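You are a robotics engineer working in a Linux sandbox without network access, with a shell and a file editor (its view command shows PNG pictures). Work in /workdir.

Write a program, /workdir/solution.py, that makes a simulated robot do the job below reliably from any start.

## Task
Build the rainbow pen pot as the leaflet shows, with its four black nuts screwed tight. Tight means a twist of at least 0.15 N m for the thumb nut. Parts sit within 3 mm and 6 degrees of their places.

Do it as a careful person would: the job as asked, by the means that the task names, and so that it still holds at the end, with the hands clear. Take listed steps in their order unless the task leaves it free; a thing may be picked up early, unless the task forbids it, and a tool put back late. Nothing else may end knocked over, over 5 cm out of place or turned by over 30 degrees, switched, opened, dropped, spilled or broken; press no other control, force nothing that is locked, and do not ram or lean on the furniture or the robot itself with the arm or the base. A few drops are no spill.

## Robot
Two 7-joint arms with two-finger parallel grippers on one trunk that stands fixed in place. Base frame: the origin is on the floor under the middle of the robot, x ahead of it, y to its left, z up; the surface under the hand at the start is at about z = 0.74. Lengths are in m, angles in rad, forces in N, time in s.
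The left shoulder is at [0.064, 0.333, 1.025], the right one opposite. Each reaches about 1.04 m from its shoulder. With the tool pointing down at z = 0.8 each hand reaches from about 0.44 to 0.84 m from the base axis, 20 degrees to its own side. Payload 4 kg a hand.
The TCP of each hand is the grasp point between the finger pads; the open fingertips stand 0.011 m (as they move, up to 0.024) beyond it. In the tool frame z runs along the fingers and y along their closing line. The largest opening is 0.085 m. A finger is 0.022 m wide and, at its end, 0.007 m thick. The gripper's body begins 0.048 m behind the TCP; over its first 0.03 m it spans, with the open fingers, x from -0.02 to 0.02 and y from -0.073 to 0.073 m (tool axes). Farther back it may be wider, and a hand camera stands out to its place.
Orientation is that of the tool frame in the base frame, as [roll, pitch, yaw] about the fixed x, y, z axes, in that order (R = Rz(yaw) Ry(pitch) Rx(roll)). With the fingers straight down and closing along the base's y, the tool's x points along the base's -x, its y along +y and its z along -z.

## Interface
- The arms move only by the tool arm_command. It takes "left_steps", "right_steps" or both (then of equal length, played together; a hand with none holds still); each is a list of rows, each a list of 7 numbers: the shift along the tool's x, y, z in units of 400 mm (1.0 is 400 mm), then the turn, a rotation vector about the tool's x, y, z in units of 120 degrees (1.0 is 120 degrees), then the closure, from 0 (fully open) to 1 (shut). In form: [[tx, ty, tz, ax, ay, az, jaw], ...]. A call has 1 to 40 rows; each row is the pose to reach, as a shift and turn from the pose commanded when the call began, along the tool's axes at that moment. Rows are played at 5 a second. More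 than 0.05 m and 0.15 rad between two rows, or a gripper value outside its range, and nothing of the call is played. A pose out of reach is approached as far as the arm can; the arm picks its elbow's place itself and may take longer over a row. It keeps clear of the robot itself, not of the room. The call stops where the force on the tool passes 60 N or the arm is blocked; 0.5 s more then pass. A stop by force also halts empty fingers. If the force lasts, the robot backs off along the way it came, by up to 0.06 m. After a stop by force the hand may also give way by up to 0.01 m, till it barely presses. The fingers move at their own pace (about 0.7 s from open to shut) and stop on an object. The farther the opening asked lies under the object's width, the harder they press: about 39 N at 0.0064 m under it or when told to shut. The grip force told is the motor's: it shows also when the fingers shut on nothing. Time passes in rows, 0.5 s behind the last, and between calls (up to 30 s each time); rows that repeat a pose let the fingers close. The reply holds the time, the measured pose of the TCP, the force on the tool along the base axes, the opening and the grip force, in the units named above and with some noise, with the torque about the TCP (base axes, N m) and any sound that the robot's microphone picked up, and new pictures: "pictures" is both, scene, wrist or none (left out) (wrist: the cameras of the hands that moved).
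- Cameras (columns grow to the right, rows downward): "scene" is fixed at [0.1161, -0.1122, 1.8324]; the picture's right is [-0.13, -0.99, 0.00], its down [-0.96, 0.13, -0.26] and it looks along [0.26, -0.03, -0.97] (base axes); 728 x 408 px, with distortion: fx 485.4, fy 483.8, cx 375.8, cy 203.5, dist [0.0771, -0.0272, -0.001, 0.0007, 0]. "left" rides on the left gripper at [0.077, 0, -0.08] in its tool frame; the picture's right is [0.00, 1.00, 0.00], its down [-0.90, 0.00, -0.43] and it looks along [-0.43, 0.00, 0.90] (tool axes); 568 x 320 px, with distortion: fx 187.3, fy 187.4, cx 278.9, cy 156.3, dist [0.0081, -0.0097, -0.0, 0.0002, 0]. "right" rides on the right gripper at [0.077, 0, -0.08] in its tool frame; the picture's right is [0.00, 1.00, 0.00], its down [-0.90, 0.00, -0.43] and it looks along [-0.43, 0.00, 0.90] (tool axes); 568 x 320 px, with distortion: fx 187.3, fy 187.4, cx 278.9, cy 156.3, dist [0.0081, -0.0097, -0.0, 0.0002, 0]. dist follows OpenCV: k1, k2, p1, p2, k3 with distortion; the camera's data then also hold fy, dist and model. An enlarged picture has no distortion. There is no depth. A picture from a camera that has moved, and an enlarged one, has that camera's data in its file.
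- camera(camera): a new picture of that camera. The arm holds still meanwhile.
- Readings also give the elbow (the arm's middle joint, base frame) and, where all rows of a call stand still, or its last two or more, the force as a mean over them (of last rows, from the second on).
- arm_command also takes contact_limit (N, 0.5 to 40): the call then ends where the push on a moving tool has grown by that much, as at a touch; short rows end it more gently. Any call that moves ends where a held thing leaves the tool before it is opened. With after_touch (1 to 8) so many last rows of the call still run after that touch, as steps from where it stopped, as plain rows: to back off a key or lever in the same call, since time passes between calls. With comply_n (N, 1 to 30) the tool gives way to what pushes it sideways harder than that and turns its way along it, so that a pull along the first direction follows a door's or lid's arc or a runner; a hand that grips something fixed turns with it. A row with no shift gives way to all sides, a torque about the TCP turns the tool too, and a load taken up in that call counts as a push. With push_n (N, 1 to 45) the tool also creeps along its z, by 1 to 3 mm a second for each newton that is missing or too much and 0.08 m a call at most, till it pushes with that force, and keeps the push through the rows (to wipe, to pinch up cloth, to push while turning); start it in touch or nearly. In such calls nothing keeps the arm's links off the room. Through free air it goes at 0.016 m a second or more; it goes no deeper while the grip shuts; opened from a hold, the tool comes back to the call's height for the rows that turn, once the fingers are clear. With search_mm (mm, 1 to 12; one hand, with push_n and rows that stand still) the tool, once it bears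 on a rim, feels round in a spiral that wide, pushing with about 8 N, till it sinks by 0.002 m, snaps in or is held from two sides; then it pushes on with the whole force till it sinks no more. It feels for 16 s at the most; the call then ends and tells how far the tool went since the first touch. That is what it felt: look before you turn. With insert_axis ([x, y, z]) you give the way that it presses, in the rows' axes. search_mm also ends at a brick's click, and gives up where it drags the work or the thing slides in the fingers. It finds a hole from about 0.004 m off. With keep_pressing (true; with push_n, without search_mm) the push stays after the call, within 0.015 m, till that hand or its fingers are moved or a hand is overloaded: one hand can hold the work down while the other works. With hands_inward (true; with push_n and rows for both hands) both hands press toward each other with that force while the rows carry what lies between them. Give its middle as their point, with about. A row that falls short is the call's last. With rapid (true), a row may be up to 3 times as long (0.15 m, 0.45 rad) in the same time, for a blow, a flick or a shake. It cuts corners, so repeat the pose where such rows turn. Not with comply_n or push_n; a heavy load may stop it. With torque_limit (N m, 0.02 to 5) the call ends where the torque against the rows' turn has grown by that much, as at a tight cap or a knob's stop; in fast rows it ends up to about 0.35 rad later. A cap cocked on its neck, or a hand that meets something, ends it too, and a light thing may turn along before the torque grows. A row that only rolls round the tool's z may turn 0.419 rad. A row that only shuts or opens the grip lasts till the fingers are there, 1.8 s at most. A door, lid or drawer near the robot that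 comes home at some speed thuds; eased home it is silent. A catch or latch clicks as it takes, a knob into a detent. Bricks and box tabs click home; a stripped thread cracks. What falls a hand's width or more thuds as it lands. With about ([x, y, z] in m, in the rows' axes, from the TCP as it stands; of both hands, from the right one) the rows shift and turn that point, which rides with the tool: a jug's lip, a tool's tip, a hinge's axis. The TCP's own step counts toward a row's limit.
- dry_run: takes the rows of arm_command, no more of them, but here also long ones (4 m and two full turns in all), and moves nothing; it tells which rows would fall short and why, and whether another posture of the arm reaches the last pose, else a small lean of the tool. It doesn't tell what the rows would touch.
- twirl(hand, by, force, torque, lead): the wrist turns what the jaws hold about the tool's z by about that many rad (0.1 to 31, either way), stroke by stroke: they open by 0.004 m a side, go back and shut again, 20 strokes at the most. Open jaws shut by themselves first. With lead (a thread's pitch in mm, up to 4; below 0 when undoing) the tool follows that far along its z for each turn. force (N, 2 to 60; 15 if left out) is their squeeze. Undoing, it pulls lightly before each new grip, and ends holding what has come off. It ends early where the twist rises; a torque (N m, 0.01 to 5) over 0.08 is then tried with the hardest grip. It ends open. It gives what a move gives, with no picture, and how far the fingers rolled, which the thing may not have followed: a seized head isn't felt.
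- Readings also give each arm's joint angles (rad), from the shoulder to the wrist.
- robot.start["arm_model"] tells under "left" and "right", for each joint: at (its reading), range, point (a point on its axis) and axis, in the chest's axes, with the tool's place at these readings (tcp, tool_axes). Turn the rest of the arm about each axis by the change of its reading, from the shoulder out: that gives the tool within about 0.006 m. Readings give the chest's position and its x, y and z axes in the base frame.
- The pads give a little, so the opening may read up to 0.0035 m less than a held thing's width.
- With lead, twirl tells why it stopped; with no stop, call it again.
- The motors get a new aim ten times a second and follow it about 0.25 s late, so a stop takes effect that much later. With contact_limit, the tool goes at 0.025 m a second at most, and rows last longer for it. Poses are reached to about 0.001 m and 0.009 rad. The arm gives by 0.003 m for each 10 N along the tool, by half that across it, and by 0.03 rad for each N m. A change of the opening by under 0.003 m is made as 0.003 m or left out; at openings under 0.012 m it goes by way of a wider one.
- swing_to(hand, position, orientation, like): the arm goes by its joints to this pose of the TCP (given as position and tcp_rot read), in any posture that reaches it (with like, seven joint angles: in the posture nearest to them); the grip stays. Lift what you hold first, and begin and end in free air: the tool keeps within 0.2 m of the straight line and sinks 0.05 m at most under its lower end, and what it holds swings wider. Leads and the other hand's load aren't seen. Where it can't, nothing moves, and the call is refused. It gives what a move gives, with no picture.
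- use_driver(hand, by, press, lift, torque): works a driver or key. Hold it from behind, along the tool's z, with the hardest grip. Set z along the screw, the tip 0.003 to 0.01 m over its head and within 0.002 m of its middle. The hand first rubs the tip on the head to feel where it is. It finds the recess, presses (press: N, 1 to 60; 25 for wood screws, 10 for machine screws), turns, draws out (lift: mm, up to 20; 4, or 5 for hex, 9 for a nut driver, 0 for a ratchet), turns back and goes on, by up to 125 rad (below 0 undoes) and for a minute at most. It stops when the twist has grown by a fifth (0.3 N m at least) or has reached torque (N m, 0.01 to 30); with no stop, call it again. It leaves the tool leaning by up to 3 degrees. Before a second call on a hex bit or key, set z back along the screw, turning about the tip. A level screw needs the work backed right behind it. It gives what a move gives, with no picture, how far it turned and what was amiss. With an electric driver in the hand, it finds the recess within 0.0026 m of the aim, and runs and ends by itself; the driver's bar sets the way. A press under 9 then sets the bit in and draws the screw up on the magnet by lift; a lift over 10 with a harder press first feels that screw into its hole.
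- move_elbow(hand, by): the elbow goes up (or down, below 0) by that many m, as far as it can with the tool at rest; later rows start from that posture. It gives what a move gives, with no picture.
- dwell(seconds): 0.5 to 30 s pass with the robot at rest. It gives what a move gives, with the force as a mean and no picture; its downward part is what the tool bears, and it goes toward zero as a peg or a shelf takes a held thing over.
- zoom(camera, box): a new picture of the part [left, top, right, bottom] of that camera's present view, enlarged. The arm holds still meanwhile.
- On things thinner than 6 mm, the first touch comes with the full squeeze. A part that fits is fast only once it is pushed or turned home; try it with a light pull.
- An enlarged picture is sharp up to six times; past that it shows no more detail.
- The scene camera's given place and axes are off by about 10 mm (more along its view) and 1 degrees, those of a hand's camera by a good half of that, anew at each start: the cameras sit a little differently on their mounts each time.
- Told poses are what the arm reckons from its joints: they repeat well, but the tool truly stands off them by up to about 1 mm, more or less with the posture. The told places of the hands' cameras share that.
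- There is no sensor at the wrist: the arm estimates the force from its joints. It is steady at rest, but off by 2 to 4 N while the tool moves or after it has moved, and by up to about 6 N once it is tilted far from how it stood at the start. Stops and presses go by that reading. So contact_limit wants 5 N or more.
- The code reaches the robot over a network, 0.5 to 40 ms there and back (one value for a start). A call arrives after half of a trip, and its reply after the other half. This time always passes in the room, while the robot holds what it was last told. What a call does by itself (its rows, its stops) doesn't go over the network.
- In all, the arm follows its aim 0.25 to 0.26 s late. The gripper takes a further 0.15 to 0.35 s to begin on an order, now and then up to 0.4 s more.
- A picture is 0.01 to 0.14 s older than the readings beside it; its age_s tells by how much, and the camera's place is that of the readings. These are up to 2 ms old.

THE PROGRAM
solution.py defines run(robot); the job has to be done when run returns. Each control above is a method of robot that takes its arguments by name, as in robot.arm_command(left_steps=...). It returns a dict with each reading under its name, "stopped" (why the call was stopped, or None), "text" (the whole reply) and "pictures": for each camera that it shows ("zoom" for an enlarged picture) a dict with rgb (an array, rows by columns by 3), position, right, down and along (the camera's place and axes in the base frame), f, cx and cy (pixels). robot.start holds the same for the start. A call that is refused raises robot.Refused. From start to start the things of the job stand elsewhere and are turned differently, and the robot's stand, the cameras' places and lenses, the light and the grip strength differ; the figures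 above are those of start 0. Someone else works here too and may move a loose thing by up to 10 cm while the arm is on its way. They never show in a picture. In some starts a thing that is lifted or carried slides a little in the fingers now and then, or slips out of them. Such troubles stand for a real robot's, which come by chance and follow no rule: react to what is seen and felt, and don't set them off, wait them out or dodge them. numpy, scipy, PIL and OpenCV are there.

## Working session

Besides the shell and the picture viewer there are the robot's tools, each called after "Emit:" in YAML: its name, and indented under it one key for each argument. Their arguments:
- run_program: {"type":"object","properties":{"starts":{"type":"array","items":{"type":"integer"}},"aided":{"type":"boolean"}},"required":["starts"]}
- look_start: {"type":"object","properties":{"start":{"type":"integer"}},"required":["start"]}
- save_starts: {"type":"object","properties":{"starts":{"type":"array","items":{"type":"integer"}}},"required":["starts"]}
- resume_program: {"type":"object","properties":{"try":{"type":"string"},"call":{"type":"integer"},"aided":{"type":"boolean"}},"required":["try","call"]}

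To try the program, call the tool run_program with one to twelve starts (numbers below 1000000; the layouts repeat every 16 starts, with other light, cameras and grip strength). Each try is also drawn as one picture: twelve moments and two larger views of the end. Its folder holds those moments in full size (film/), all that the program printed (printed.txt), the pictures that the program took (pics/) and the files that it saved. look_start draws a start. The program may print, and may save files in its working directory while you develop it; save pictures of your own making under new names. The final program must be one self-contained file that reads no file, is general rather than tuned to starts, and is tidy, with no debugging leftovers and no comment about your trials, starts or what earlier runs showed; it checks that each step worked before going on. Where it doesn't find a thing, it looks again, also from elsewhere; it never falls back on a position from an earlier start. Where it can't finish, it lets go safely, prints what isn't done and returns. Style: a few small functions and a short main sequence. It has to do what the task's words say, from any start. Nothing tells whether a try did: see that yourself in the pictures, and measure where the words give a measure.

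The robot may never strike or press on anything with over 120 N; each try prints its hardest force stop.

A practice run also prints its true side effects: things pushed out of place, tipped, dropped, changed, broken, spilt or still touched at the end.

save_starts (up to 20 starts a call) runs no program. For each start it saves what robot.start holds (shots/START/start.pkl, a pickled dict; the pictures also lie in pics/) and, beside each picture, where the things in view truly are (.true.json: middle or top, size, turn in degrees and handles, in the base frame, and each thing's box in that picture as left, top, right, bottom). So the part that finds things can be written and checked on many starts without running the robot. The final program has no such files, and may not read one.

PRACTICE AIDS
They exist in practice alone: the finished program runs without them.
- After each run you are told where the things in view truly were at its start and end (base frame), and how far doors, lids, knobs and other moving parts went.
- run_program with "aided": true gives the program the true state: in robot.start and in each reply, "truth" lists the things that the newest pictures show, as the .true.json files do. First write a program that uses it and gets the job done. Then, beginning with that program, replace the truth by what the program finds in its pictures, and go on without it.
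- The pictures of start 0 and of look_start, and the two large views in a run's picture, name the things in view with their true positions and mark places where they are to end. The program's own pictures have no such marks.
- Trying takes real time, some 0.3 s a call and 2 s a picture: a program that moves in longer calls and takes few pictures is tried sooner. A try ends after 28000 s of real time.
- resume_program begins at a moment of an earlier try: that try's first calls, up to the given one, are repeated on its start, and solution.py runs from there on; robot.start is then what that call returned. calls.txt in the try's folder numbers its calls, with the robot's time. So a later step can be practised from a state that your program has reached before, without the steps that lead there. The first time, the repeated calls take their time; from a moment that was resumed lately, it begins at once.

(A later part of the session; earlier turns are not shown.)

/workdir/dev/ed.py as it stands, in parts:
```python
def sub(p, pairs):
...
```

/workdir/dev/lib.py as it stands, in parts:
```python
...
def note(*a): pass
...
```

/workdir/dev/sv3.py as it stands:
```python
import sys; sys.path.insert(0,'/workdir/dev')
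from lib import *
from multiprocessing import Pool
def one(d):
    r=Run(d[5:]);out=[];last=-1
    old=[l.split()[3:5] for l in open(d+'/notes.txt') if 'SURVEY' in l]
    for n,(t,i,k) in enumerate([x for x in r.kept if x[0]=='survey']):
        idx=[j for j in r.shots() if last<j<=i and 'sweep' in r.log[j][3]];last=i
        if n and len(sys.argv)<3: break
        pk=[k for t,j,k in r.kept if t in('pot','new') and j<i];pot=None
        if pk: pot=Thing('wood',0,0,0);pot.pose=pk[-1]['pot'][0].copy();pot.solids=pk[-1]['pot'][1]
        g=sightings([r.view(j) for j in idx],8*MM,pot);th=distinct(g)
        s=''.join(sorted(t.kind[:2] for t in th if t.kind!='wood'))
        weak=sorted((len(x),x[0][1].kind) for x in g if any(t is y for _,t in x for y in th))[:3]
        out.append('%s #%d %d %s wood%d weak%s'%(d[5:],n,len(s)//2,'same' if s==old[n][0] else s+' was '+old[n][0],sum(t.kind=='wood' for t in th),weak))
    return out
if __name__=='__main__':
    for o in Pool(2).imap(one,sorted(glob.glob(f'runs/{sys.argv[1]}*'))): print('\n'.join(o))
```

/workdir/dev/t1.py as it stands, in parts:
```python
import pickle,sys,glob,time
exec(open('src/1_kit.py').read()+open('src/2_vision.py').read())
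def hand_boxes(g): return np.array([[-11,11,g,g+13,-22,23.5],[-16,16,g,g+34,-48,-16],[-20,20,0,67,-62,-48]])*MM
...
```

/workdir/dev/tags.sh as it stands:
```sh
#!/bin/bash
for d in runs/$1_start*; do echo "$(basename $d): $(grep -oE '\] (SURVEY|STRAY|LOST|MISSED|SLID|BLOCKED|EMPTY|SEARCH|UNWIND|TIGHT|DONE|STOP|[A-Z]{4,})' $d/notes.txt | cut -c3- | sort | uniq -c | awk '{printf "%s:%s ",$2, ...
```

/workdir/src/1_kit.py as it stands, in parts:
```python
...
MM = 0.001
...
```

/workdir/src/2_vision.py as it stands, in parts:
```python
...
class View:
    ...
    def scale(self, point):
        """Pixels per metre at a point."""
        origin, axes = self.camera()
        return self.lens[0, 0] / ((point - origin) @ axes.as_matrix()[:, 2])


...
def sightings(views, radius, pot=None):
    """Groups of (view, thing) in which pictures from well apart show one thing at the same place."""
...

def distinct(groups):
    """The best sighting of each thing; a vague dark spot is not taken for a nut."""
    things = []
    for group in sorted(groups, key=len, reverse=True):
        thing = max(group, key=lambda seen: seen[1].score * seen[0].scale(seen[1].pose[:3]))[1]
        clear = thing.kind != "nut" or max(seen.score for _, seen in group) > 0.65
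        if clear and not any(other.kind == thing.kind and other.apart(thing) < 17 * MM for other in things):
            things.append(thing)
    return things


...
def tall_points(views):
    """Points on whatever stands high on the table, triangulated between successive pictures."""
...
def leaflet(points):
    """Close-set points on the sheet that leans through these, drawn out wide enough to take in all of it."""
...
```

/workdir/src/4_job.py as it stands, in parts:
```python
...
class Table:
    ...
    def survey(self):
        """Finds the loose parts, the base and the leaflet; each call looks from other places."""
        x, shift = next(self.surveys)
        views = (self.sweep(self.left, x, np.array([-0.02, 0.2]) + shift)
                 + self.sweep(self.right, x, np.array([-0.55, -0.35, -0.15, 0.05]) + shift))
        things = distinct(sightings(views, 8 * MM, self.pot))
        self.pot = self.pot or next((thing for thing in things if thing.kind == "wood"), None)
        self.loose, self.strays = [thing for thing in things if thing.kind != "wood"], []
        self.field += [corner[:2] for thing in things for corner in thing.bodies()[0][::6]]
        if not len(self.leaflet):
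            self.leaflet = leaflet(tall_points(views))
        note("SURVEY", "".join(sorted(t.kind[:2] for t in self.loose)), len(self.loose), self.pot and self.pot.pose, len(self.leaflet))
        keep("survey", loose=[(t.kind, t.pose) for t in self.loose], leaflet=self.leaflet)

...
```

```bash
cd /workdir && grep -E "nut" runs/023_start96/notes.txt | grep -E "seen|held|LOST|grip" | cut -c1-170; grep -E "nut" runs/025_start128/notes.txt | grep -E "seen|held|LOST|grip" | cut -c1-170;  grep -E "nut" runs/024_start112/notes.txt | grep -E "seen|held|LOST|grip" | cut -c1-170; cat dev/ed.py
```

```text
[372 633s] grip right nut [0.553, -0.3621, 0.7655, 0.0065, 0.0, 0.0] shift 0.0 cost 0.0 False
[374 638s] seen nut [-2.2245, 0.7611] 1.0
[379 647s] held nut [0.3034, 0.4263, 16.7501] 0.8602 0.0256 []
[391 711s] grip right nut [0.4896, -0.3665, 0.7655, 0.0067, 0.0, 0.0] shift 0.0 cost 0.0 False
[393 715s] seen nut [-2.1017, 0.3518] 1.0
[398 724s] held nut [0.1189, 0.4453, 15.1485] 0.8242 0.0256 []
[410 787s] grip right nut [0.2884, -0.4001, 0.7672, 5.921, -0.187, 0.0709] shift 0.0 cost 5.2 False
[412 792s] seen nut [-0.4089, 0.7908] 1.0
[423 816s] grip right nut [0.46, -0.28, 0.7655, 6.3137, 0.0, 0.0] shift 0.0 cost 0.0001 False
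[425 818s] seen nut [-0.0067, -0.7096] 1.0
[430 827s] held nut [1.1875, 0.5719, 15.8424] 0.9444 0.0256 []
[445 903s] grip right nut [0.2126, -0.3177, 0.7679, 5.8928, -0.4161, 0.1713] shift 0.0 cost 6.7064 False
[447 907s] seen nut [-0.5412, -0.1099] 0.6552
[459 933s] grip right nut [0.46, -0.28, 0.7655, 0.0023, 0.0, 0.0] shift 0.0 cost 0.0001 False
[461 936s] seen nut [-0.1438, -0.7745] 1.0
[466 945s] held nut [0.6432, 0.4757, 16.0495] 0.8913 0.0256 []
[356 580s] grip right nut [0.4909, -0.3657, 0.7655, 6.163, 0.0, 0.0] shift 0.0 cost 0.0 False
[358 584s] seen nut [-1.5623, -0.4713] 0.9706
[363 593s] held nut [-0.314, 0.8747, 15.948] 0.8696 0.0252 []
[376 658s] grip right nut [0.5543, -0.3613, 0.7655, 6.0764, 0.0, 0.0] shift 0.0 cost 0.0002 False
[378 661s] seen nut [-1.5657, -0.4317] 0.9688
[383 670s] held nut [0.8329, 0.7651, 16.2529] 0.6735 0.0259 []
[395 742s] grip right nut [0.2904, -0.3998, 0.7672, 5.8372, -0.1804, 0.0863] shift 0.0 cost 5.2003 False
[397 746s] seen nut [-0.7239, -0.4726] 0.9655
[397 746s] grip right nut [0.2896, -0.4002, 0.7672, 5.8372, -0.1804, 0.0863] shift 0.0 cost 5.2003 False
[399 747s] seen nut [-0.3423, 0.0856] 0.9655
[410 772s] grip right nut [0.44, -0.3, 0.7655, 6.2299, 0.0, 0.0] shift 0.0 cost 0.0002 False
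[412 774s] seen nut [-0.0462, -1.045] 0.8571
[417 784s] held nut [0.0766, 0.7706, 15.6489] 0.8438 0.0259 []
def sub(p, pairs):
    s=open(p).read()
    for a,b in pairs:
        if isinstance(a,tuple):
            i=s.index(a[0]); j=s.index(a[1],i); s=s[:i]+b+s[j:]
        else:
            assert s.count(a)==1,(p,a,s.count(a)); s=s.replace(a,b)
    open(p,'w').write(s)
```

```bash
cd /workdir && python3 - <<'E'
import sys; sys.path.insert(0,'dev')
from ed import sub
sub('src/2_vision.py',[(('def distinct(groups):','        if clear and'),'''def distinct(groups, leaflet):
    """The best sighting of each thing; a vague dark spot as far off as the leaflet is not taken for a nut."""
    things = []
    for group in sorted(groups, key=len, reverse=True):
        thing = max(group, key=lambda seen: seen[1].score * seen[0].scale(seen[1].pose[:3]))[1]
        enough = 0.75 if thing.pose[0] > leaflet[:, 0].min(initial=0.8) else 0.5
        clear = thing.kind != "nut" or max(seen.score for _, seen in group) > enough
''')])
sub('src/4_job.py',[('''        things = distinct(sightings(views, 8 * MM, self.pot))
''','''        if not len(self.leaflet):
            self.leaflet = leaflet(tall_points(views))
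        things = distinct(sightings(views, 8 * MM, self.pot), self.leaflet)
'''),('''        if not len(self.leaflet):
            self.leaflet = leaflet(tall_points(views))
        note("SURVEY"''','''        note("SURVEY"''')])
sub('dev/sv3.py',[("th=distinct(g)","th=distinct(g,k['leaflet'])")])
E
time python3 dev/sv3.py 025 all | cut -c1-200; dev/build.sh
```

```text
025_start125 #0 20 same wood1 weak[(2, 'purple'), (2, 'purple'), (3, 'nut')]
025_start125 #1 3 same wood0 weak[(4, 'nut'), (4, 'nut'), (7, 'nut')]
025_start125 #2 0  was 0 wood0 weak[]
025_start125 #3 0  was 0 wood0 weak[]
025_start125 #4 0  was 0 wood0 weak[]
025_start126 #0 20 same wood1 weak[(2, 'bead'), (3, 'orange'), (3, 'orange')]
025_start127 #0 20 same wood1 weak[(3, 'yellow'), (5, 'bead'), (5, 'green')]
025_start127 #1 15 same wood0 weak[(2, 'purple'), (4, 'bead'), (4, 'nut')]
025_start128 #0 20 same wood1 weak[(3, 'nut'), (3, 'yellow'), (3, 'yellow')]
025_start128 #1 17 bebebebeblblgrgrnunununuorpupuyeye was bebebebeblblgrgrnununuorpupuyeye wood0 weak[(2, 'purple'), (4, 'blue'), (4, 'green')]
025_start128 #2 1 nu was 0 wood0 weak[(3, 'nut')]
025_start128 #3 1 nu was 0 wood0 weak[(2, 'nut')]
025_start128 #4 1 nu was 0 wood0 weak[(4, 'nut')]
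025_start129 #0 20 same wood1 weak[(2, 'purple'), (3, 'nut'), (3, 'purple')]
025_start130 #0 20 same wood1 weak[(4, 'yellow'), (5, 'nut'), (5, 'wood')]
025_start131 #0 20 same wood1 weak[(2, 'red'), (3, 'nut'), (4, 'bead')]
025_start132 #0 20 same wood1 weak[(2, 'purple'), (3, 'nut'), (3, 'nut')]
025_start133 #0 20 same wood1 weak[(3, 'bead'), (4, 'purple'), (5, 'blue')]
025_start133 #1 19 same wood0 weak[(4, 'purple'), (5, 'bead'), (5, 'blue')]
025_start134 #0 20 same wood1 weak[(2, 'blue'), (2, 'blue'), (3, 'bead')]
025_start134 #1 6 same wood0 weak[(3, 'purple'), (4, 'purple'), (5, 'nut')]
025_start134 #2 7 same wood0 weak[(2, 'nut'), (3, 'blue'), (3, 'nut')]
025_start135 #0 20 same wood1 weak[(3, 'purple'), (3, 'wood'), (4, 'nut')]
025_start135 #1 5 same wood0 weak[(3, 'purple'), (5, 'nut'), (6, 'nut')]
025_start136 #0 20 same wood1 weak[(2, 'red'), (3, 'purple'), (3, 'red')]
real	1m13.885s
user	2m22.137s
sys	0m1.481s
```

Emit:
run_program:
  starts: [125,126,128,129,130,132,133,137,138,139,140,143]
  aided: true

```text
start 125: the program ran to its end; ended at 1572 s after 502 calls; force stops 0; side effects: none; picture: runs/029_start125/film.png
truly, at the start (base frame, m): pot base middle [0.518, -0.227, 0.798], turned -91.0 degrees; drilled stick middle [0.459, -0.579, 0.746], turned -88.0 degrees; drilled stick middle [0.392, -0.114, 0.746], turned -25.0 degrees; drilled stick middle [0.64, -0.513, 0.746], turned -161.0 degrees; drilled stick middle [0.427, -0.366, 0.746], turned 0.0 degrees; drilled stick middle [0.532, -0.427, 0.746], turned 78.0 degrees; drilled stick middle [0.682, -0.264, 0.746], turned -85.0 degrees; barrel bead middle [0.405, 0.001, 0.748], turned 97.0 degrees; barrel bead middle [0.526, 0.083, 0.748], turned -66.0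 degrees; barrel bead middle [0.669, -0.142, 0.748], turned -58.0 degrees; barrel bead middle [0.427, 0.045, 0.748], turned 67.0 degrees; drilled stick middle [0.512, -0.085, 0.746], turned -121.0 degrees; drilled stick middle [0.614, 0.173, 0.746], turned -1.0 degrees; drilled stick middle [0.433, 0.142, 0.746], turned -6.0 degrees; drilled stick middle [0.623, -0.049, 0.746], turned 164.0 degrees; drilled stick middle [0.507, -0.672, 0.746], turned 103.0 degrees
truly, at the end (base frame, m): pot base middle [0.508, -0.226, 0.798], turned 76.0 degrees; drilled stick middle [0.518, -0.185, 0.764], turned 166.0 degrees; drilled stick middle [0.497, -0.268, 0.764], turned -14.0 degrees; drilled stick middle [0.466, -0.216, 0.776], turned 75.0 degrees; drilled stick middle [0.55, -0.237, 0.776], turned -104.0 degrees; drilled stick middle [0.519, -0.185, 0.788], turned 166.0 degrees; drilled stick middle [0.498, -0.268, 0.788], turned -14.0 degrees; barrel bead middle [0.539, -0.278, 0.802], turned -140.0 degrees; barrel bead middle [0.456, -0.257, 0.802], turned -35.0 degrees; barrel bead middle [0.477, -0.174, 0.802], turned 148.0 degrees; barrel bead middle [0.56, -0.196, 0.802], turned -180.0 degrees; drilled stick middle [0.549, -0.237, 0.816], turned 76.0 degrees; drilled stick middle [0.467, -0.215, 0.816], turned -104.0 degrees; drilled stick middle [0.519, -0.185, 0.828], turned 165.0 degrees; drilled stick middle [0.497, -0.268, 0.828], turned -14.0 degrees; drilled stick middle [0.55, -0.237, 0.84], turned 76.0 degrees
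The pot is built and its four nuts are tight.
wall 6370 cpu 79

start 126: the program ran to its end; ended at 1756 s after 571 calls; force stops 0; side effects: none; picture: runs/029_start126/film.png
truly, at the start (base frame, m): pot base middle [0.53, -0.13, 0.798], turned -144.0 degrees; drilled stick middle [0.327, -0.237, 0.746], turned -100.0 degrees; drilled stick middle [0.663, -0.128, 0.746], turned 95.0 degrees; drilled stick middle [0.642, -0.346, 0.746], turned 148.0 degrees; drilled stick middle [0.354, 0.244, 0.746], turned -26.0 degrees; drilled stick middle [0.387, -0.349, 0.746], turned -19.0 degrees; drilled stick middle [0.495, -0.438, 0.746], turned -73.0 degrees; barrel bead middle [0.472, 0.19, 0.748], turned -89.0 degrees; barrel bead middle [0.552, 0.241, 0.748], turned 51.0 degrees; barrel bead middle [0.671, 0.244, 0.748], turned 166.0 degrees; barrel bead middle [0.368, 0.056, 0.748], turned 69.0 degrees; drilled stick middle [0.65, 0.035, 0.746], turned 124.0 degrees; drilled stick middle [0.522, 0.09, 0.746], turned -145.0 degrees; drilled stick middle [0.753, 0.173, 0.746], turned -57.0 degrees; drilled stick middle [0.421, 0.078, 0.746], turned -83.0 degrees; drilled stick middle [0.628, -0.452, 0.746], turned 10.0 degrees
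truly, at the end (base frame, m): pot base middle [0.527, -0.127, 0.798], turned 34.0 degrees; drilled stick middle [0.551, -0.163, 0.764], turned 34.0 degrees; drilled stick middle [0.503, -0.091, 0.764], turned -146.0 degrees; drilled stick middle [0.562, -0.103, 0.776], turned -56.0 degrees; drilled stick middle [0.491, -0.151, 0.776], turned 124.0 degrees; drilled stick middle [0.502, -0.091, 0.788], turned -146.0 degrees; drilled stick middle [0.55, -0.163, 0.788], turned -146.0 degrees; barrel bead middle [0.515, -0.186, 0.802], turned -10.0 degrees; barrel bead middle [0.467, -0.115, 0.802], turned -40.0 degrees; barrel bead middle [0.538, -0.067, 0.802], turned -25.0 degrees; barrel bead middle [0.586, -0.138, 0.802], turned -73.0 degrees; drilled stick middle [0.562, -0.103, 0.816], turned 124.0 degrees; drilled stick middle [0.491, -0.151, 0.816], turned -56.0 degrees; drilled stick middle [0.503, -0.091, 0.828], turned 34.0 degrees; drilled stick middle [0.55, -0.162, 0.828], turned 34.0 degrees; drilled stick middle [0.561, -0.103, 0.84], turned 124.0 degrees
The pot is built and its four nuts are tight.
wall 6793 cpu 87

start 128: the program ran to its end; ended at 1749 s after 564 calls; force stops 0; side effects: none; picture: runs/029_start128/film.png
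truly, at the start (base frame, m): pot base middle [0.315, -0.173, 0.798], turned -155.0 degrees; drilled stick middle [0.395, -0.476, 0.746], turned -123.0 degrees; drilled stick middle [0.5, 0.085, 0.746], turned 175.0 degrees; drilled stick middle [0.532, -0.19, 0.746], turned -86.0 degrees; drilled stick middle [0.339, -0.032, 0.746], turned -5.0 degrees; drilled stick middle [0.279, -0.554, 0.746], turned -25.0 degrees; drilled stick middle [0.308, -0.306, 0.746], turned -16.0 degrees; barrel bead middle [0.467, 0.147, 0.748], turned -4.0 degrees; barrel bead middle [0.479, -0.113, 0.748], turned 99.0 degrees; barrel bead middle [0.415, 0.219, 0.748], turned -101.0 degrees; barrel bead middle [0.266, 0.05, 0.748], turned -165.0 degrees; drilled stick middle [0.328, 0.212, 0.746], turned 62.0 degrees; drilled stick middle [0.344, 0.085, 0.746], turned 124.0 degrees; drilled stick middle [0.541, -0.034, 0.746], turned -43.0 degrees; drilled stick middle [0.223, 0.032, 0.746], turned -94.0 degrees; drilled stick middle [0.456, -0.263, 0.746], turned -79.0 degrees
truly, at the end (base frame, m): pot base middle [0.326, -0.166, 0.798], turned 19.0 degrees; drilled stick middle [0.312, -0.125, 0.764], turned 19.0 degrees; drilled stick middle [0.34, -0.206, 0.764], turned 19.0 degrees; drilled stick middle [0.285, -0.179, 0.776], turned 108.0 degrees; drilled stick middle [0.366, -0.152, 0.776], turned -71.0 degrees; drilled stick middle [0.311, -0.125, 0.788], turned -161.0 degrees; drilled stick middle [0.339, -0.206, 0.788], turned -161.0 degrees; barrel bead middle [0.298, -0.22, 0.802], turned 56.0 degrees; barrel bead middle [0.271, -0.139, 0.802], turned 2.0 degrees; barrel bead middle [0.38, -0.192, 0.802], turned 32.0 degrees; barrel bead middle [0.352, -0.111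, 0.802], turned 42.0 degrees; drilled stick middle [0.285, -0.179, 0.816], turned -72.0 degrees; drilled stick middle [0.366, -0.152, 0.816], turned -71.0 degrees; drilled stick middle [0.312, -0.125, 0.828], turned -161.0 degrees; drilled stick middle [0.339, -0.206, 0.828], turned 19.0 degrees; drilled stick middle [0.366, -0.152, 0.84], turned -71.0 degrees
The pot is built and its four nuts are tight.
wall 6640 cpu 93

start 129: the program ran to its end; ended at 1755 s after 589 calls; force stops 0; side effects: none; picture: runs/029_start129/film.png
truly, at the start (base frame, m): pot base middle [0.54, -0.242, 0.798], turned -7.0 degrees; drilled stick middle [0.319, -0.285, 0.746], turned -110.0 degrees; drilled stick middle [0.689, -0.122, 0.746], turned -99.0 degrees; drilled stick middle [0.521, -0.542, 0.746], turned 96.0 degrees; drilled stick middle [0.727, 0.062, 0.746], turned -13.0 degrees; drilled stick middle [0.408, -0.332, 0.746], turned -84.0 degrees; drilled stick middle [0.38, -0.52, 0.746], turned -179.0 degrees; barrel bead middle [0.398, -0.066, 0.748], turned 66.0 degrees; barrel bead middle [0.641, -0.109, 0.748], turned -41.0 degrees; barrel bead middle [0.616, -0.061, 0.748], turned -17.0 degrees; barrel bead middle [0.362, 0.024, 0.748], turned 105.0 degrees; drilled stick middle [0.394, -0.173, 0.746], turned -74.0 degrees; drilled stick middle [0.526, 0.146, 0.746], turned 165.0 degrees; drilled stick middle [0.507, -0.112, 0.746], turned -34.0 degrees; drilled stick middle [0.522, 0.013, 0.746], turned 12.0 degrees; drilled stick middle [0.566, -0.38, 0.746], turned 0.0 degrees
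truly, at the end (base frame, m): pot base middle [0.538, -0.239, 0.798], turned 171.0 degrees; drilled stick middle [0.545, -0.196, 0.764], turned -9.0 degrees; drilled stick middle [0.531, -0.281, 0.764], turned -9.0 degrees; drilled stick middle [0.495, -0.232, 0.776], turned 81.0 degrees; drilled stick middle [0.58, -0.245, 0.776], turned -99.0 degrees; drilled stick middle [0.531, -0.281, 0.788], turned 171.0 degrees; drilled stick middle [0.545, -0.196, 0.788], turned -10.0 degrees; barrel bead middle [0.574, -0.287, 0.802], turned -169.0 degrees; barrel bead middle [0.503, -0.189, 0.802], turned -119.0 degrees; barrel bead middle [0.587, -0.203, 0.802], turned 131.0 degrees; barrel bead middle [0.489, -0.274, 0.802], turned 145.0 degrees; drilled stick middle [0.496, -0.231, 0.816], turned 81.0 degrees; drilled stick middle [0.58, -0.245, 0.816], turned 81.0 degrees; drilled stick middle [0.545, -0.196, 0.828], turned 170.0 degrees; drilled stick middle [0.531, -0.28, 0.828], turned 171.0 degrees; drilled stick middle [0.581, -0.245, 0.84], turned -99.0 degrees
The pot is built and its four nuts are tight.
wall 6607 cpu 91

start 130: the program ran to its end; ended at 425 s after 210 calls; force stops 0; side effects: none; picture: runs/029_start130/film.png
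truly, at the start (base frame, m): pot base middle [0.359, -0.22, 0.798], turned -118.0 degrees; drilled stick middle [0.29, -0.526, 0.746], turned 85.0 degrees; drilled stick middle [0.717, 0.066, 0.746], turned -151.0 degrees; drilled stick middle [0.522, -0.332, 0.746], turned -120.0 degrees; drilled stick middle [0.631, 0.137, 0.746], turned 175.0 degrees; drilled stick middle [0.629, -0.572, 0.746], turned 169.0 degrees; drilled stick middle [0.361, -0.404, 0.746], turned 4.0 degrees; barrel bead middle [0.349, -0.057, 0.748], turned 125.0 degrees; barrel bead middle [0.304, 0.128, 0.748], turned -117.0 degrees; barrel bead middle [0.291, -0.044, 0.748], turned 68.0 degrees; barrel bead middle [0.489, -0.132, 0.748], turned 157.0 degrees; drilled stick middle [0.652, -0.015, 0.746], turned -11.0 degrees; drilled stick middle [0.443, 0.063, 0.746], turned -53.0 degrees; drilled stick middle [0.581, -0.091, 0.746], turned -143.0 degrees; drilled stick middle [0.461, -0.044, 0.746], turned 26.0 degrees; drilled stick middle [0.488, -0.465, 0.746], turned 150.0 degrees
truly, at the end (base frame, m): pot base middle [0.359, -0.22, 0.798], turned -118.0 degrees; drilled stick middle [0.338, -0.259, 0.764], turned 152.0 degrees; drilled stick middle [0.807, 0.049, 0.746], turned -153.0 degrees; drilled stick middle [0.522, -0.332, 0.746], turned -120.0 degrees; drilled stick middle [0.631, 0.137, 0.746], turned 175.0 degrees; drilled stick middle [0.629, -0.572, 0.746], turned 169.0 degrees; drilled stick middle [0.361, -0.404, 0.746], turned 4.0 degrees; barrel bead middle [0.349, -0.057, 0.748], turned 125.0 degrees; barrel bead middle [0.304, 0.128, 0.748], turned -117.0 degrees; barrel bead middle [0.291, -0.044, 0.748], turned 68.0 degrees; barrel bead middle [0.489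, -0.132, 0.748], turned 157.0 degrees; drilled stick middle [0.652, -0.015, 0.746], turned -11.0 degrees; drilled stick middle [0.443, 0.063, 0.746], turned -53.0 degrees; drilled stick middle [0.581, -0.091, 0.746], turned -143.0 degrees; drilled stick middle [0.461, -0.044, 0.746], turned 26.0 degrees; drilled stick middle [0.488, -0.465, 0.746], turned 150.0 degrees
Not done: no red part could be found and taken
wall 593 cpu 86

start 132: the program ran to its end; ended at 1633 s after 533 calls; force stops 0; side effects: none; picture: runs/029_start132/film.png
truly, at the start (base frame, m): pot base middle [0.455, -0.23, 0.798], turned -90.0 degrees; drilled stick middle [0.447, -0.583, 0.746], turned -4.0 degrees; drilled stick middle [0.6, 0.032, 0.746], turned 81.0 degrees; drilled stick middle [0.579, -0.357, 0.746], turned 54.0 degrees; drilled stick middle [0.443, 0.039, 0.746], turned -2.0 degrees; drilled stick middle [0.313, -0.382, 0.746], turned -48.0 degrees; drilled stick middle [0.455, -0.398, 0.746], turned 164.0 degrees; barrel bead middle [0.469, 0.157, 0.748], turned 25.0 degrees; barrel bead middle [0.35, -0.149, 0.748], turned 49.0 degrees; barrel bead middle [0.599, 0.125, 0.748], turned 141.0 degrees; barrel bead middle [0.321, 0.097, 0.748], turned 176.0 degrees; drilled stick middle [0.454, -0.114, 0.746], turned -8.0 degrees; drilled stick middle [0.264, -0.024, 0.746], turned -83.0 degrees; drilled stick middle [0.579, -0.101, 0.746], turned -64.0 degrees; drilled stick middle [0.433, -0.035, 0.746], turned -16.0 degrees; drilled stick middle [0.593, -0.54, 0.746], turned 0.0 degrees
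truly, at the end (base frame, m): pot base middle [0.447, -0.23, 0.798], turned 86.0 degrees; drilled stick middle [0.45, -0.188, 0.764], turned 176.0 degrees; drilled stick middle [0.445, -0.273, 0.764], turned 176.0 degrees; drilled stick middle [0.405, -0.227, 0.776], turned -94.0 degrees; drilled stick middle [0.49, -0.233, 0.776], turned -94.0 degrees; drilled stick middle [0.45, -0.187, 0.788], turned 176.0 degrees; drilled stick middle [0.444, -0.273, 0.788], turned -4.0 degrees; barrel bead middle [0.402, -0.27, 0.802], turned 71.0 degrees; barrel bead middle [0.493, -0.19, 0.802], turned -135.0 degrees; barrel bead middle [0.408, -0.184, 0.802], turned 4.0 degrees; barrel bead middle [0.487, -0.276, 0.802], turned -74.0 degrees; drilled stick middle [0.49, -0.233, 0.816], turned -94.0 degrees; drilled stick middle [0.405, -0.228, 0.816], turned 86.0 degrees; drilled stick middle [0.45, -0.188, 0.828], turned 176.0 degrees; drilled stick middle [0.445, -0.273, 0.828], turned 176.0 degrees; drilled stick middle [0.49, -0.233, 0.84], turned -94.0 degrees
The pot is built and its four nuts are tight.
wall 6532 cpu 93

start 133: the program ran to its end; ended at 1711 s after 558 calls; force stops 0; side effects: none; picture: runs/029_start133/film.png
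truly, at the start (base frame, m): pot base middle [0.351, -0.155, 0.798], turned -177.0 degrees; drilled stick middle [0.445, -0.382, 0.746], turned 17.0 degrees; drilled stick middle [0.547, 0.239, 0.746], turned -112.0 degrees; drilled stick middle [0.456, -0.229, 0.746], turned -93.0 degrees; drilled stick middle [0.285, -0.012, 0.746], turned 82.0 degrees; drilled stick middle [0.419, -0.318, 0.746], turned 7.0 degrees; drilled stick middle [0.565, -0.311, 0.746], turned -177.0 degrees; barrel bead middle [0.29, 0.238, 0.748], turned 135.0 degrees; barrel bead middle [0.557, -0.032, 0.748], turned -169.0 degrees; barrel bead middle [0.466, 0.133, 0.748], turned 103.0 degrees; barrel bead middle [0.577, 0.033, 0.748], turned -17.0 degrees; drilled stick middle [0.488, 0.047, 0.746], turned 4.0 degrees; drilled stick middle [0.358, 0.132, 0.746], turned -60.0 degrees; drilled stick middle [0.499, -0.061, 0.746], turned -95.0 degrees; drilled stick middle [0.429, 0.275, 0.746], turned 162.0 degrees; drilled stick middle [0.695, -0.478, 0.746], turned -36.0 degrees
truly, at the end (base frame, m): pot base middle [0.349, -0.155, 0.798], turned -4.0 degrees; drilled stick middle [0.352, -0.112, 0.764], turned 177.0 degrees; drilled stick middle [0.347, -0.198, 0.764], turned -4.0 degrees; drilled stick middle [0.307, -0.152, 0.776], turned 86.0 degrees; drilled stick middle [0.392, -0.158, 0.776], turned -94.0 degrees; drilled stick middle [0.346, -0.198, 0.788], turned 176.0 degrees; drilled stick middle [0.352, -0.112, 0.788], turned -3.0 degrees; barrel bead middle [0.389, -0.201, 0.802], turned -115.0 degrees; barrel bead middle [0.31, -0.11, 0.802], turned 74.0 degrees; barrel bead middle [0.304, -0.195, 0.802], turned 143.0 degrees; barrel bead middle [0.395, -0.115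, 0.802], turned 160.0 degrees; drilled stick middle [0.392, -0.157, 0.816], turned -93.0 degrees; drilled stick middle [0.307, -0.152, 0.816], turned 86.0 degrees; drilled stick middle [0.347, -0.198, 0.828], turned -4.0 degrees; drilled stick middle [0.352, -0.113, 0.828], turned -4.0 degrees; drilled stick middle [0.392, -0.157, 0.84], turned -93.0 degrees
The pot is built and its four nuts are tight.
wall 6778 cpu 91

start 137: the program ran to its end; ended at 1676 s after 534 calls; force stops 0; side effects: none; picture: runs/029_start137/film.png
truly, at the start (base frame, m): pot base middle [0.466, -0.193, 0.798], turned -89.0 degrees; drilled stick middle [0.34, -0.465, 0.746], turned 56.0 degrees; drilled stick middle [0.533, 0.153, 0.746], turned 29.0 degrees; drilled stick middle [0.575, -0.219, 0.746], turned -81.0 degrees; drilled stick middle [0.372, -0.076, 0.746], turned -3.0 degrees; drilled stick middle [0.39, -0.603, 0.746], turned 63.0 degrees; drilled stick middle [0.305, -0.295, 0.746], turned -73.0 degrees; barrel bead middle [0.482, -0.026, 0.748], turned 62.0 degrees; barrel bead middle [0.351, -0.016, 0.748], turned -78.0 degrees; barrel bead middle [0.569, -0.011, 0.748], turned -51.0 degrees; barrel bead middle [0.282, 0.07, 0.748], turned -44.0 degrees; drilled stick middle [0.546, 0.056, 0.746], turned 170.0 degrees; drilled stick middle [0.31, 0.168, 0.746], turned 106.0 degrees; drilled stick middle [0.565, -0.099, 0.746], turned 178.0 degrees; drilled stick middle [0.414, 0.036, 0.746], turned -11.0 degrees; drilled stick middle [0.513, -0.427, 0.746], turned -22.0 degrees
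truly, at the end (base frame, m): pot base middle [0.455, -0.195, 0.798], turned 85.0 degrees; drilled stick middle [0.458, -0.153, 0.764], turned 175.0 degrees; drilled stick middle [0.451, -0.238, 0.764], turned 175.0 degrees; drilled stick middle [0.412, -0.191, 0.776], turned -96.0 degrees; drilled stick middle [0.497, -0.199, 0.776], turned -95.0 degrees; drilled stick middle [0.459, -0.152, 0.788], turned -5.0 degrees; drilled stick middle [0.451, -0.238, 0.788], turned -5.0 degrees; barrel bead middle [0.416, -0.148, 0.802], turned -104.0 degrees; barrel bead middle [0.502, -0.156, 0.802], turned 60.0 degrees; barrel bead middle [0.408, -0.234, 0.802], turned 3.0 degrees; barrel bead middle [0.493, -0.242, 0.802], turned 65.0 degrees; drilled stick middle [0.412, -0.191, 0.816], turned 85.0 degrees; drilled stick middle [0.497, -0.199, 0.816], turned -95.0 degrees; drilled stick middle [0.459, -0.152, 0.828], turned -6.0 degrees; drilled stick middle [0.45, -0.238, 0.828], turned 175.0 degrees; drilled stick middle [0.412, -0.191, 0.84], turned -95.0 degrees
The pot is built and its four nuts are tight.
wall 6325 cpu 86

start 138: the program ran to its end; ended at 1619 s after 542 calls; force stops 0; side effects: none; picture: runs/029_start138/film.png
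truly, at the start (base frame, m): pot base middle [0.432, -0.236, 0.798], turned -92.0 degrees; drilled stick middle [0.638, -0.528, 0.746], turned -84.0 degrees; drilled stick middle [0.51, -0.054, 0.746], turned -18.0 degrees; drilled stick middle [0.315, -0.227, 0.746], turned 92.0 degrees; drilled stick middle [0.369, -0.068, 0.746], turned 21.0 degrees; drilled stick middle [0.474, -0.384, 0.746], turned -64.0 degrees; drilled stick middle [0.448, -0.495, 0.746], turned 31.0 degrees; barrel bead middle [0.32, 0.156, 0.748], turned -116.0 degrees; barrel bead middle [0.449, 0.094, 0.748], turned 80.0 degrees; barrel bead middle [0.552, 0.05, 0.748], turned -72.0 degrees; barrel bead middle [0.269, -0.131, 0.748], turned -152.0 degrees; drilled stick middle [0.393, 0.136, 0.746], turned -72.0 degrees; drilled stick middle [0.303, 0.046, 0.746], turned -133.0 degrees; drilled stick middle [0.355, -0.364, 0.746], turned -178.0 degrees; drilled stick middle [0.368, -0.138, 0.746], turned -5.0 degrees; drilled stick middle [0.59, -0.232, 0.746], turned -110.0 degrees
truly, at the end (base frame, m): pot base middle [0.438, -0.224, 0.798], turned 66.0 degrees; drilled stick middle [0.456, -0.185, 0.764], turned 156.0 degrees; drilled stick middle [0.421, -0.263, 0.764], turned 156.0 degrees; drilled stick middle [0.399, -0.207, 0.776], turned -115.0 degrees; drilled stick middle [0.477, -0.242, 0.776], turned -114.0 degrees; drilled stick middle [0.421, -0.263, 0.788], turned 156.0 degrees; drilled stick middle [0.456, -0.185, 0.788], turned 156.0 degrees; barrel bead middle [0.46, -0.281, 0.802], turned -9.0 degrees; barrel bead middle [0.417, -0.168, 0.802], turned -53.0 degrees; barrel bead middle [0.382, -0.246, 0.802], turned -51.0 degrees; barrel bead middle [0.495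, -0.203, 0.802], turned -17.0 degrees; drilled stick middle [0.4, -0.207, 0.816], turned 66.0 degrees; drilled stick middle [0.477, -0.242, 0.816], turned 66.0 degrees; drilled stick middle [0.457, -0.185, 0.828], turned -25.0 degrees; drilled stick middle [0.421, -0.263, 0.828], turned 156.0 degrees; drilled stick middle [0.478, -0.242, 0.84], turned 66.0 degrees
The pot is built and its four nuts are tight.
wall 6526 cpu 86

start 139: the program ran to its end; ended at 1913 s after 570 calls; force stops 0; side effects: none; picture: runs/029_start139/film.png
truly, at the start (base frame, m): pot base middle [0.335, -0.087, 0.798], turned 1.0 degrees; drilled stick middle [0.462, -0.522, 0.746], turned 127.0 degrees; drilled stick middle [0.337, 0.11, 0.746], turned 27.0 degrees; drilled stick middle [0.333, -0.58, 0.746], turned 71.0 degrees; drilled stick middle [0.614, 0.187, 0.746], turned 25.0 degrees; drilled stick middle [0.347, -0.267, 0.746], turned 7.0 degrees; drilled stick middle [0.331, 0.045, 0.746], turned 8.0 degrees; barrel bead middle [0.496, 0.161, 0.748], turned -121.0 degrees; barrel bead middle [0.424, 0.039, 0.748], turned -157.0 degrees; barrel bead middle [0.44, 0.158, 0.748], turned 11.0 degrees; barrel bead middle [0.442, -0.096, 0.748], turned 110.0 degrees; drilled stick middle [0.23, 0.051, 0.746], turned -75.0 degrees; drilled stick middle [0.43, 0.225, 0.746], turned -16.0 degrees; drilled stick middle [0.244, -0.234, 0.746], turned 113.0 degrees; drilled stick middle [0.25, 0.238, 0.746], turned 99.0 degrees; drilled stick middle [0.542, -0.197, 0.746], turned -88.0 degrees
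truly, at the end (base frame, m): pot base middle [0.332, -0.084, 0.798], turned 178.0 degrees; drilled stick middle [0.334, -0.041, 0.764], turned -2.0 degrees; drilled stick middle [0.331, -0.126, 0.764], turned 178.0 degrees; drilled stick middle [0.375, -0.085, 0.776], turned 88.0 degrees; drilled stick middle [0.289, -0.082, 0.776], turned -93.0 degrees; drilled stick middle [0.333, -0.041, 0.788], turned 178.0 degrees; drilled stick middle [0.331, -0.127, 0.788], turned 179.0 degrees; barrel bead middle [0.291, -0.039, 0.802], turned 92.0 degrees; barrel bead middle [0.288, -0.125, 0.802], turned -113.0 degrees; barrel bead middle [0.373, -0.128, 0.802], turned 143.0 degrees; barrel bead middle [0.376, -0.042, 0.802], turned -75.0 degrees; drilled stick middle [0.375, -0.085, 0.816], turned 88.0 degrees; drilled stick middle [0.289, -0.082, 0.816], turned -92.0 degrees; drilled stick middle [0.334, -0.041, 0.828], turned 178.0 degrees; drilled stick middle [0.331, -0.126, 0.828], turned 178.0 degrees; drilled stick middle [0.375, -0.085, 0.84], turned 88.0 degrees
The pot is built and its four nuts are tight.
wall 7879 cpu 95

start 140: the program ran to its end; ended at 1650 s after 540 calls; force stops 0; side effects: none; picture: runs/029_start140/film.png
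truly, at the start (base frame, m): pot base middle [0.499, -0.231, 0.798], turned -93.0 degrees; drilled stick middle [0.54, -0.349, 0.746], turned -174.0 degrees; drilled stick middle [0.704, 0.121, 0.746], turned -107.0 degrees; drilled stick middle [0.373, -0.388, 0.746], turned -28.0 degrees; drilled stick middle [0.371, -0.12, 0.746], turned -48.0 degrees; drilled stick middle [0.648, -0.587, 0.746], turned -155.0 degrees; drilled stick middle [0.43, -0.578, 0.746], turned 134.0 degrees; barrel bead middle [0.488, 0.071, 0.748], turned -88.0 degrees; barrel bead middle [0.597, 0.113, 0.748], turned 138.0 degrees; barrel bead middle [0.559, -0.069, 0.748], turned 47.0 degrees; barrel bead middle [0.536, 0.125, 0.748], turned -60.0 degrees; drilled stick middle [0.67, -0.29, 0.746], turned 66.0 degrees; drilled stick middle [0.395, 0.076, 0.746], turned -88.0 degrees; drilled stick middle [0.667, -0.063, 0.746], turned -112.0 degrees; drilled stick middle [0.503, 0.006, 0.746], turned 35.0 degrees; drilled stick middle [0.609, -0.48, 0.746], turned -174.0 degrees
truly, at the end (base frame, m): pot base middle [0.491, -0.235, 0.798], turned 83.0 degrees; drilled stick middle [0.496, -0.192, 0.764], turned -7.0 degrees; drilled stick middle [0.486, -0.278, 0.764], turned -7.0 degrees; drilled stick middle [0.533, -0.24, 0.776], turned -97.0 degrees; drilled stick middle [0.449, -0.229, 0.776], turned 83.0 degrees; drilled stick middle [0.486, -0.278, 0.788], turned -7.0 degrees; drilled stick middle [0.496, -0.192, 0.788], turned -7.0 degrees; barrel bead middle [0.528, -0.282, 0.802], turned 57.0 degrees; barrel bead middle [0.538, -0.198, 0.802], turned -86.0 degrees; barrel bead middle [0.443, -0.272, 0.802], turned 108.0 degrees; barrel bead middle [0.454, -0.187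, 0.802], turned -178.0 degrees; drilled stick middle [0.449, -0.229, 0.816], turned -97.0 degrees; drilled stick middle [0.533, -0.24, 0.816], turned 83.0 degrees; drilled stick middle [0.497, -0.192, 0.828], turned -7.0 degrees; drilled stick middle [0.486, -0.277, 0.828], turned 173.0 degrees; drilled stick middle [0.449, -0.229, 0.84], turned 83.0 degrees
The pot is built and its four nuts are tight.
wall 6087 cpu 93

start 143: the program ran to its end; ended at 1718 s after 543 calls; force stops 0; side effects: none; picture: runs/029_start143/film.png
truly, at the start (base frame, m): pot base middle [0.418, -0.104, 0.798], turned -167.0 degrees; drilled stick middle [0.485, -0.519, 0.746], turned 178.0 degrees; drilled stick middle [0.568, 0.158, 0.746], turned 84.0 degrees; drilled stick middle [0.49, -0.311, 0.746], turned -4.0 degrees; drilled stick middle [0.335, 0.23, 0.746], turned -106.0 degrees; drilled stick middle [0.73, -0.467, 0.746], turned 87.0 degrees; drilled stick middle [0.349, -0.409, 0.746], turned 106.0 degrees; barrel bead middle [0.397, 0.284, 0.748], turned -123.0 degrees; barrel bead middle [0.5, 0.047, 0.748], turned -141.0 degrees; barrel bead middle [0.688, 0.05, 0.748], turned -30.0 degrees; barrel bead middle [0.529, -0.089, 0.748], turned 27.0 degrees; drilled stick middle [0.471, 0.231, 0.746], turned 171.0 degrees; drilled stick middle [0.591, -0.013, 0.746], turned -167.0 degrees; drilled stick middle [0.621, -0.108, 0.746], turned -113.0 degrees; drilled stick middle [0.431, 0.114, 0.746], turned 21.0 degrees; drilled stick middle [0.46, -0.37, 0.746], turned -10.0 degrees
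truly, at the end (base frame, m): pot base middle [0.413, -0.1, 0.798], turned 12.0 degrees; drilled stick middle [0.405, -0.058, 0.764], turned 12.0 degrees; drilled stick middle [0.423, -0.142, 0.764], turned -168.0 degrees; drilled stick middle [0.372, -0.109, 0.776], turned -78.0 degrees; drilled stick middle [0.455, -0.092, 0.776], turned 102.0 degrees; drilled stick middle [0.422, -0.142, 0.788], turned 12.0 degrees; drilled stick middle [0.405, -0.058, 0.788], turned 12.0 degrees; barrel bead middle [0.464, -0.133, 0.802], turned 4.0 degrees; barrel bead middle [0.38, -0.151, 0.802], turned -96.0 degrees; barrel bead middle [0.447, -0.05, 0.802], turned 116.0 degrees; barrel bead middle [0.363, -0.067, 0.802], turned -46.0 degrees; drilled stick middle [0.455, -0.092, 0.816], turned 102.0 degrees; drilled stick middle [0.372, -0.109, 0.816], turned 102.0 degrees; drilled stick middle [0.405, -0.058, 0.828], turned 12.0 degrees; drilled stick middle [0.422, -0.142, 0.828], turned -168.0 degrees; drilled stick middle [0.455, -0.091, 0.84], turned -78.0 degrees
The pot is built and its four nuts are tight.
wall 6587 cpu 78
```

```bash
cd /workdir; cut -c1-220 runs/029_start130/notes.txt | tail -60; dev/tags.sh 029
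```

```text
[11 18s] mount left [-5.2615, -2.2854, 4.0058, -7.2275, 4.2033, -6.1094] True
[29 46s] mount right [5.4515, -4.0019, 14.0284, 5.202, -4.8956, -3.1116] True
[29 46s] SURVEY bebebebeblblgrgrnunununuororpupurereyeye 20 [0.3588, -0.22, 0.749, 0.0, 0.0, 2.6615] 722
[29 46s] grip right red [0.2909, -0.526, 0.7655, 4.6299, 0.0, 0.0] shift 0.0 cost 0.0434 False
[32 82s] posture red False [0.0531, 0.3524]
[32 82s] seen red [-1.7678, 0.5066] 1.0
[37 91s] held red [0.2559, 1.3707, 19.5009] 0.8571 0.0179 [([1.0, -0.1, 19.5], 0)]
[43 98s] SLID [0.0, 0.0, 2.0] 0.5792999863624573
[43 98s] pot [-1.5893, -0.8362, -3.5927] 0.7828
[45 104s] down 0 [-0.1741, -0.4833, 0.4991]
[48 106s] new red 0.9677 0.8316
[48 106s] grip right red [0.6845, 0.0473, 0.7672, 0.504, 0.1751, 0.0966] shift 0.0343 cost 7.6804 False
[50 110s] posture red False [0.0926, 0.3626]
[50 110s] seen red [-1.9188, -0.691] 1.0
[54 119s] MISSED red 0.0 [-0.3804, 0.4822, -0.0169]
[57 122s] EMPTY red
[85 163s] SURVEY bebebebeblblgrgrnunununuororpupureyeye 19 [0.357, -0.2211, 0.749, 0.0, 0.0, 2.6571] 722
[85 163s] grip right red [0.7663, 0.0386, 0.7715, 0.4777, 0.4916, 0.0293] shift 0.018 cost 43.7911 False
[88 178s] posture red False [0.0985, 0.3015]
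[88 178s] seen red [-0.0577, -1.0762] 1.0
[88 178s] grip left red [0.7916, 0.0592, 0.7732, 2.0502, 0.2075, -0.3993] shift 0.0 cost 7.6815 True
[91 192s] DRAG red [0.0, 0.045] [0.001, 0.0009, 0.0042]
[93 196s] grip left red [0.7908, 0.0948, 0.7709, 0.4794, 0.2697, -0.0852] shift 0.0 cost 8.5172 False
[95 199s] STRAY red [0.8023, 0.0466, 0.4776] 1.0
[96 199s] LOST red [0.7977, 0.0926, 0.4794]
[123 237s] SURVEY bebebebeblblgrgrnunununuororpupureyeye 19 [0.357, -0.2211, 0.749, 0.0, 0.0, 2.6571] 722
[123 237s] grip right red [0.7564, 0.0316, 0.7715, 0.4738, 0.4917, 0.0274] shift 0.0315 cost 46.3916 False
[125 249s] posture red False [0.0973, 0.3852]
[125 249s] seen red [-0.2498, -0.4632] 1.0
[125 249s] grip left red [0.7949, 0.0595, 0.7732, 2.0504, 0.2076, -0.3992] shift 0.0 cost 7.6294 True
[128 263s] STOP approach/drag/lower/move stopped in row 4 (left hand): the force on the tool changed by as much as was asked; the commanded pose now lies on the row's line, as far along as th
[128 263s] DRAG red [0.0, 0.045] [0.0005, -0.0009, 0.0046]
[130 267s] grip left red [0.7941, 0.0951, 0.7709, 0.4796, 0.2697, -0.0851] shift 0.0 cost 8.5753 False
[132 271s] STRAY red [0.8034, 0.046, 0.4745] 1.0
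[133 271s] LOST red [0.801, 0.0929, 0.4796]
[162 312s] SURVEY bebebebeblblgrgrnunununuororpupureyeye 19 [0.357, -0.2211, 0.749, 0.0, 0.0, 2.6571] 722
[162 312s] grip right red [0.7603, 0.0314, 0.7715, 0.4753, 0.4916, 0.0281] shift 0.0315 cost 49.7925 False
[164 327s] posture red False [0.0933, 0.2867]
[164 327s] seen red [-2.9932, -0.6645] 1.0
[164 327s] grip left red [0.796, 0.0592, 0.7732, 2.0465, 0.2061, -0.4] shift 0.0 cost 7.6373 True
[167 342s] DRAG red [0.0, 0.045] [0.0011, -0.0004, 0.0049]
[169 346s] grip left red [0.7952, 0.0948, 0.7709, 0.4757, 0.2694, -0.0862] shift 0.0 cost 8.6021 False
[171 349s] STRAY red [0.8073, 0.046, 0.4734] 1.0
[172 349s] LOST red [0.8021, 0.0926, 0.4757]
[199 388s] SURVEY bebebebeblblgrgrnunununuororpupureyeye 19 [0.357, -0.2211, 0.749, 0.0, 0.0, 2.6571] 722
[199 388s] grip right red [0.761, 0.032, 0.7715, 0.4713, 0.4918, 0.0261] shift 0.0315 cost 48.1581 False
[202 404s] posture red False [0.1108, 0.4269]
[202 404s] seen red [-0.2279, -1.2792] 1.0
[202 404s] grip left red [0.7996, 0.059, 0.7732, 2.0452, 0.2056, -0.4003] shift 0.0 cost 7.6732 True
[205 418s] STOP approach/drag/lower/move stopped in row 4 (left hand): the force on the tool changed by as much as was asked; the commanded pose now lies on the row's line, as far along as th
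[205 418s] DRAG red [0.0, 0.045] [0.0006, -0.0005, 0.0043]
[207 422s] grip left red [0.7987, 0.0945, 0.7709, 0.4744, 0.2693, -0.0865] shift 0.0 cost 8.574 False
[209 425s] STRAY red [0.8077, 0.0464, 0.471] 1.0
[210 425s] LOST red [0.8056, 0.0923, 0.4744]
029_start125: STOP:10 STRAY:1 SURVEY:1 TIGHT:4 
029_start126: BLOCKED:1 EMPTY:1 MISSED:1 STOP:9 STRAY:1 SURVEY:2 TIGHT:4 
029_start128: BLOCKED:3 EMPTY:1 MISSED:1 STOP:13 SURVEY:2 TIGHT:4 
029_start129: BLOCKED:4 EMPTY:2 MISSED:1 SLID:6 STOP:13 STRAY:2 SURVEY:3 TIGHT:4 
029_start130: DRAG:4 EMPTY:1 LOST:4 MISSED:1 SLID:1 STOP:2 STRAY:4 SURVEY:5 
029_start132: EMPTY:1 SLID:4 STOP:9 STRAY:2 SURVEY:2 TIGHT:4 
029_start133: LOST:1 MISSED:1 STOP:11 STRAY:1 SURVEY:2 TIGHT:4 
029_start137: BLOCKED:3 STOP:11 STRAY:2 SURVEY:1 TIGHT:4 
029_start138: BLOCKED:1 EMPTY:1 MISSED:1 SEARCH:1 SLID:1 STOP:9 SURVEY:2 TIGHT:4 
029_start139: BLOCKED:3 DRAG:1 STOP:14 STRAY:1 SURVEY:1 TIGHT:5 
029_start140: EMPTY:1 MISSED:1 SEARCH:1 SLID:2 STOP:8 STRAY:1 SURVEY:2 TIGHT:4 
029_start143: SLID:5 STOP:9 SURVEY:1 TIGHT:4 
```

```bash
cd /workdir && cat dev/tw.py; python3 dev/tw.py 029_start125 029_start126 029_start129 029_start132 029_start133 029_start138 2>&1 | cut -c1-260
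```

```text
import sys; sys.path.insert(0,'/workdir/dev')
from lib import *
def short(s): return '' if not s else 'T' if 'torque asked' in s else 'NOTHING' if 'nothing' in s else s[:40]
for n in sys.argv[1:]:
    r=Run(n);print('==',n);line='';k=0
    for i,(name,kw,d,who) in enumerate(r.log):
        if who.endswith('steady/move') and kw.get('left_steps',[[0]*7])[-1][6]>.99:
            print(line);k+=1
            if k>3: break
            line=' hold@%s w%.1f:'%(np.round(d['left_position'][:2],3),d['left_grip_width']*1000);p0=np.array(d['left_position'])
        if name=='twirl' and 'tighten' in who and d['strokes']:
            line+=' %.1f/%d%s'%(d['fingers rolled'],d['strokes'],short(d['stopped']))
            if d['stopped']: line+='(w%.1f,F%.0f)'%(d['left_grip_width']*1000,np.linalg.norm(d['left_ft_force']))
        if who.endswith('tighten/lift/move'): line+=' |'
    else: print(line)
== 029_start125

 hold@[ 0.48  -0.164] w25.1: 12.6/6 12.6/6 0.0/2T(w25.1,F4) 0.2/2T(w25.1,F3) | 12.6/6 12.6/6 0.0/2T(w25.1,F2) 0.2/2T(w25.1,F4) |
 hold@[ 0.476 -0.164] w25.7: 12.6/6 12.2/7T(w25.1,F2) 0.0/2T(w25.1,F3) | 12.6/6 12.6/6 0.2/2T(w24.8,F3) 0.3/2T(w24.8,F4) |
== 029_start126

 hold@[ 0.538 -0.058] w25.6: 12.6/6 12.6/6 0.2/2T(w25.6,F2) 0.3/2T(w25.6,F4) | 12.6/6 12.6/6 0.0/2T(w25.6,F2) 0.3/2T(w25.6,F3) |
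 hold@[ 0.535 -0.057] w25.2: 12.6/6 12.6/6 0.2/2T(w25.2,F3) 0.6/1 0.6/2 0.0/2T(w24.8,F3) | 12.6/6 12.6/6 0.0/2T(w24.8,F3) 0.6/2 0.6/2 0.3/2T(w24.8,F2) |
== 029_start129

 hold@[ 0.502 -0.179] w24.8: 12.6/6 12.6/6 0.0/2T(w24.8,F5) 0.6/2 0.3/2T(w24.8,F5) | 12.6/6 12.6/6 0.0/2T(w24.8,F4) 0.6/2 0.3/2T(w24.8,F3) |
 hold@[ 0.5   -0.179] w25.5: 12.6/6 12.6/6 0.0/2T(w25.5,F5) 0.6/1 0.3/2T(w25.5,F5) | 12.6/6 12.6/6 0.0/2T(w25.5,F5) 0.6/1 0.2/2T(w25.5,F5) |
== 029_start132

 hold@[ 0.409 -0.173] w25.6: 12.6/6 12.6/6 0.0/2T(w25.6,F3) 0.0/2T(w25.2,F3) | 12.6/6 12.6/6 0.0/2T(w25.2,F3) 0.0/2T(w25.2,F3) |
 hold@[ 0.405 -0.175] w25.6: 12.6/6 12.6/6 0.3/2T(w25.2,F2) 0.6/2 0.0/2T(w25.2,F3) | 12.6/6 12.6/6 0.2/2T(w25.2,F2) 0.3/2T(w25.2,F2) |
== 029_start133

 hold@[ 0.401 -0.106] w25.6: 12.6/6 12.6/6 0.0/2T(w25.6,F2) 0.6/2 0.3/2T(w25.6,F5) | 12.6/5 12.6/5 0.0/2T(w25.6,F4) 0.3/2T(w25.6,F5) |
 hold@[ 0.398 -0.106] w24.8: 12.6/6 12.6/6 0.0/2T(w24.8,F4) 0.6/1 0.6/2 0.3/2T(w24.8,F4) | 12.6/6 12.6/6 0.5/2T(w24.8,F3) 0.6/1 0.0/2T(w24.8,F4) |
== 029_start138

 hold@[ 0.421 -0.155] w25.5: 12.6/6 12.6/6 0.0/2T(w25.5,F6) 0.0/2T(w25.5,F4) | 12.6/6 12.6/6 0.2/2T(w25.3,F4) 0.0/2T(w25.3,F5) |
 hold@[ 0.417 -0.157] w24.9: 12.6/6 12.6/6 0.0/2T(w24.9,F5) 0.4/2T(w24.9,F5) | 12.6/6 12.6/6 0.0/2T(w24.9,F4) 0.3/2T(w24.9,F6) |
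```

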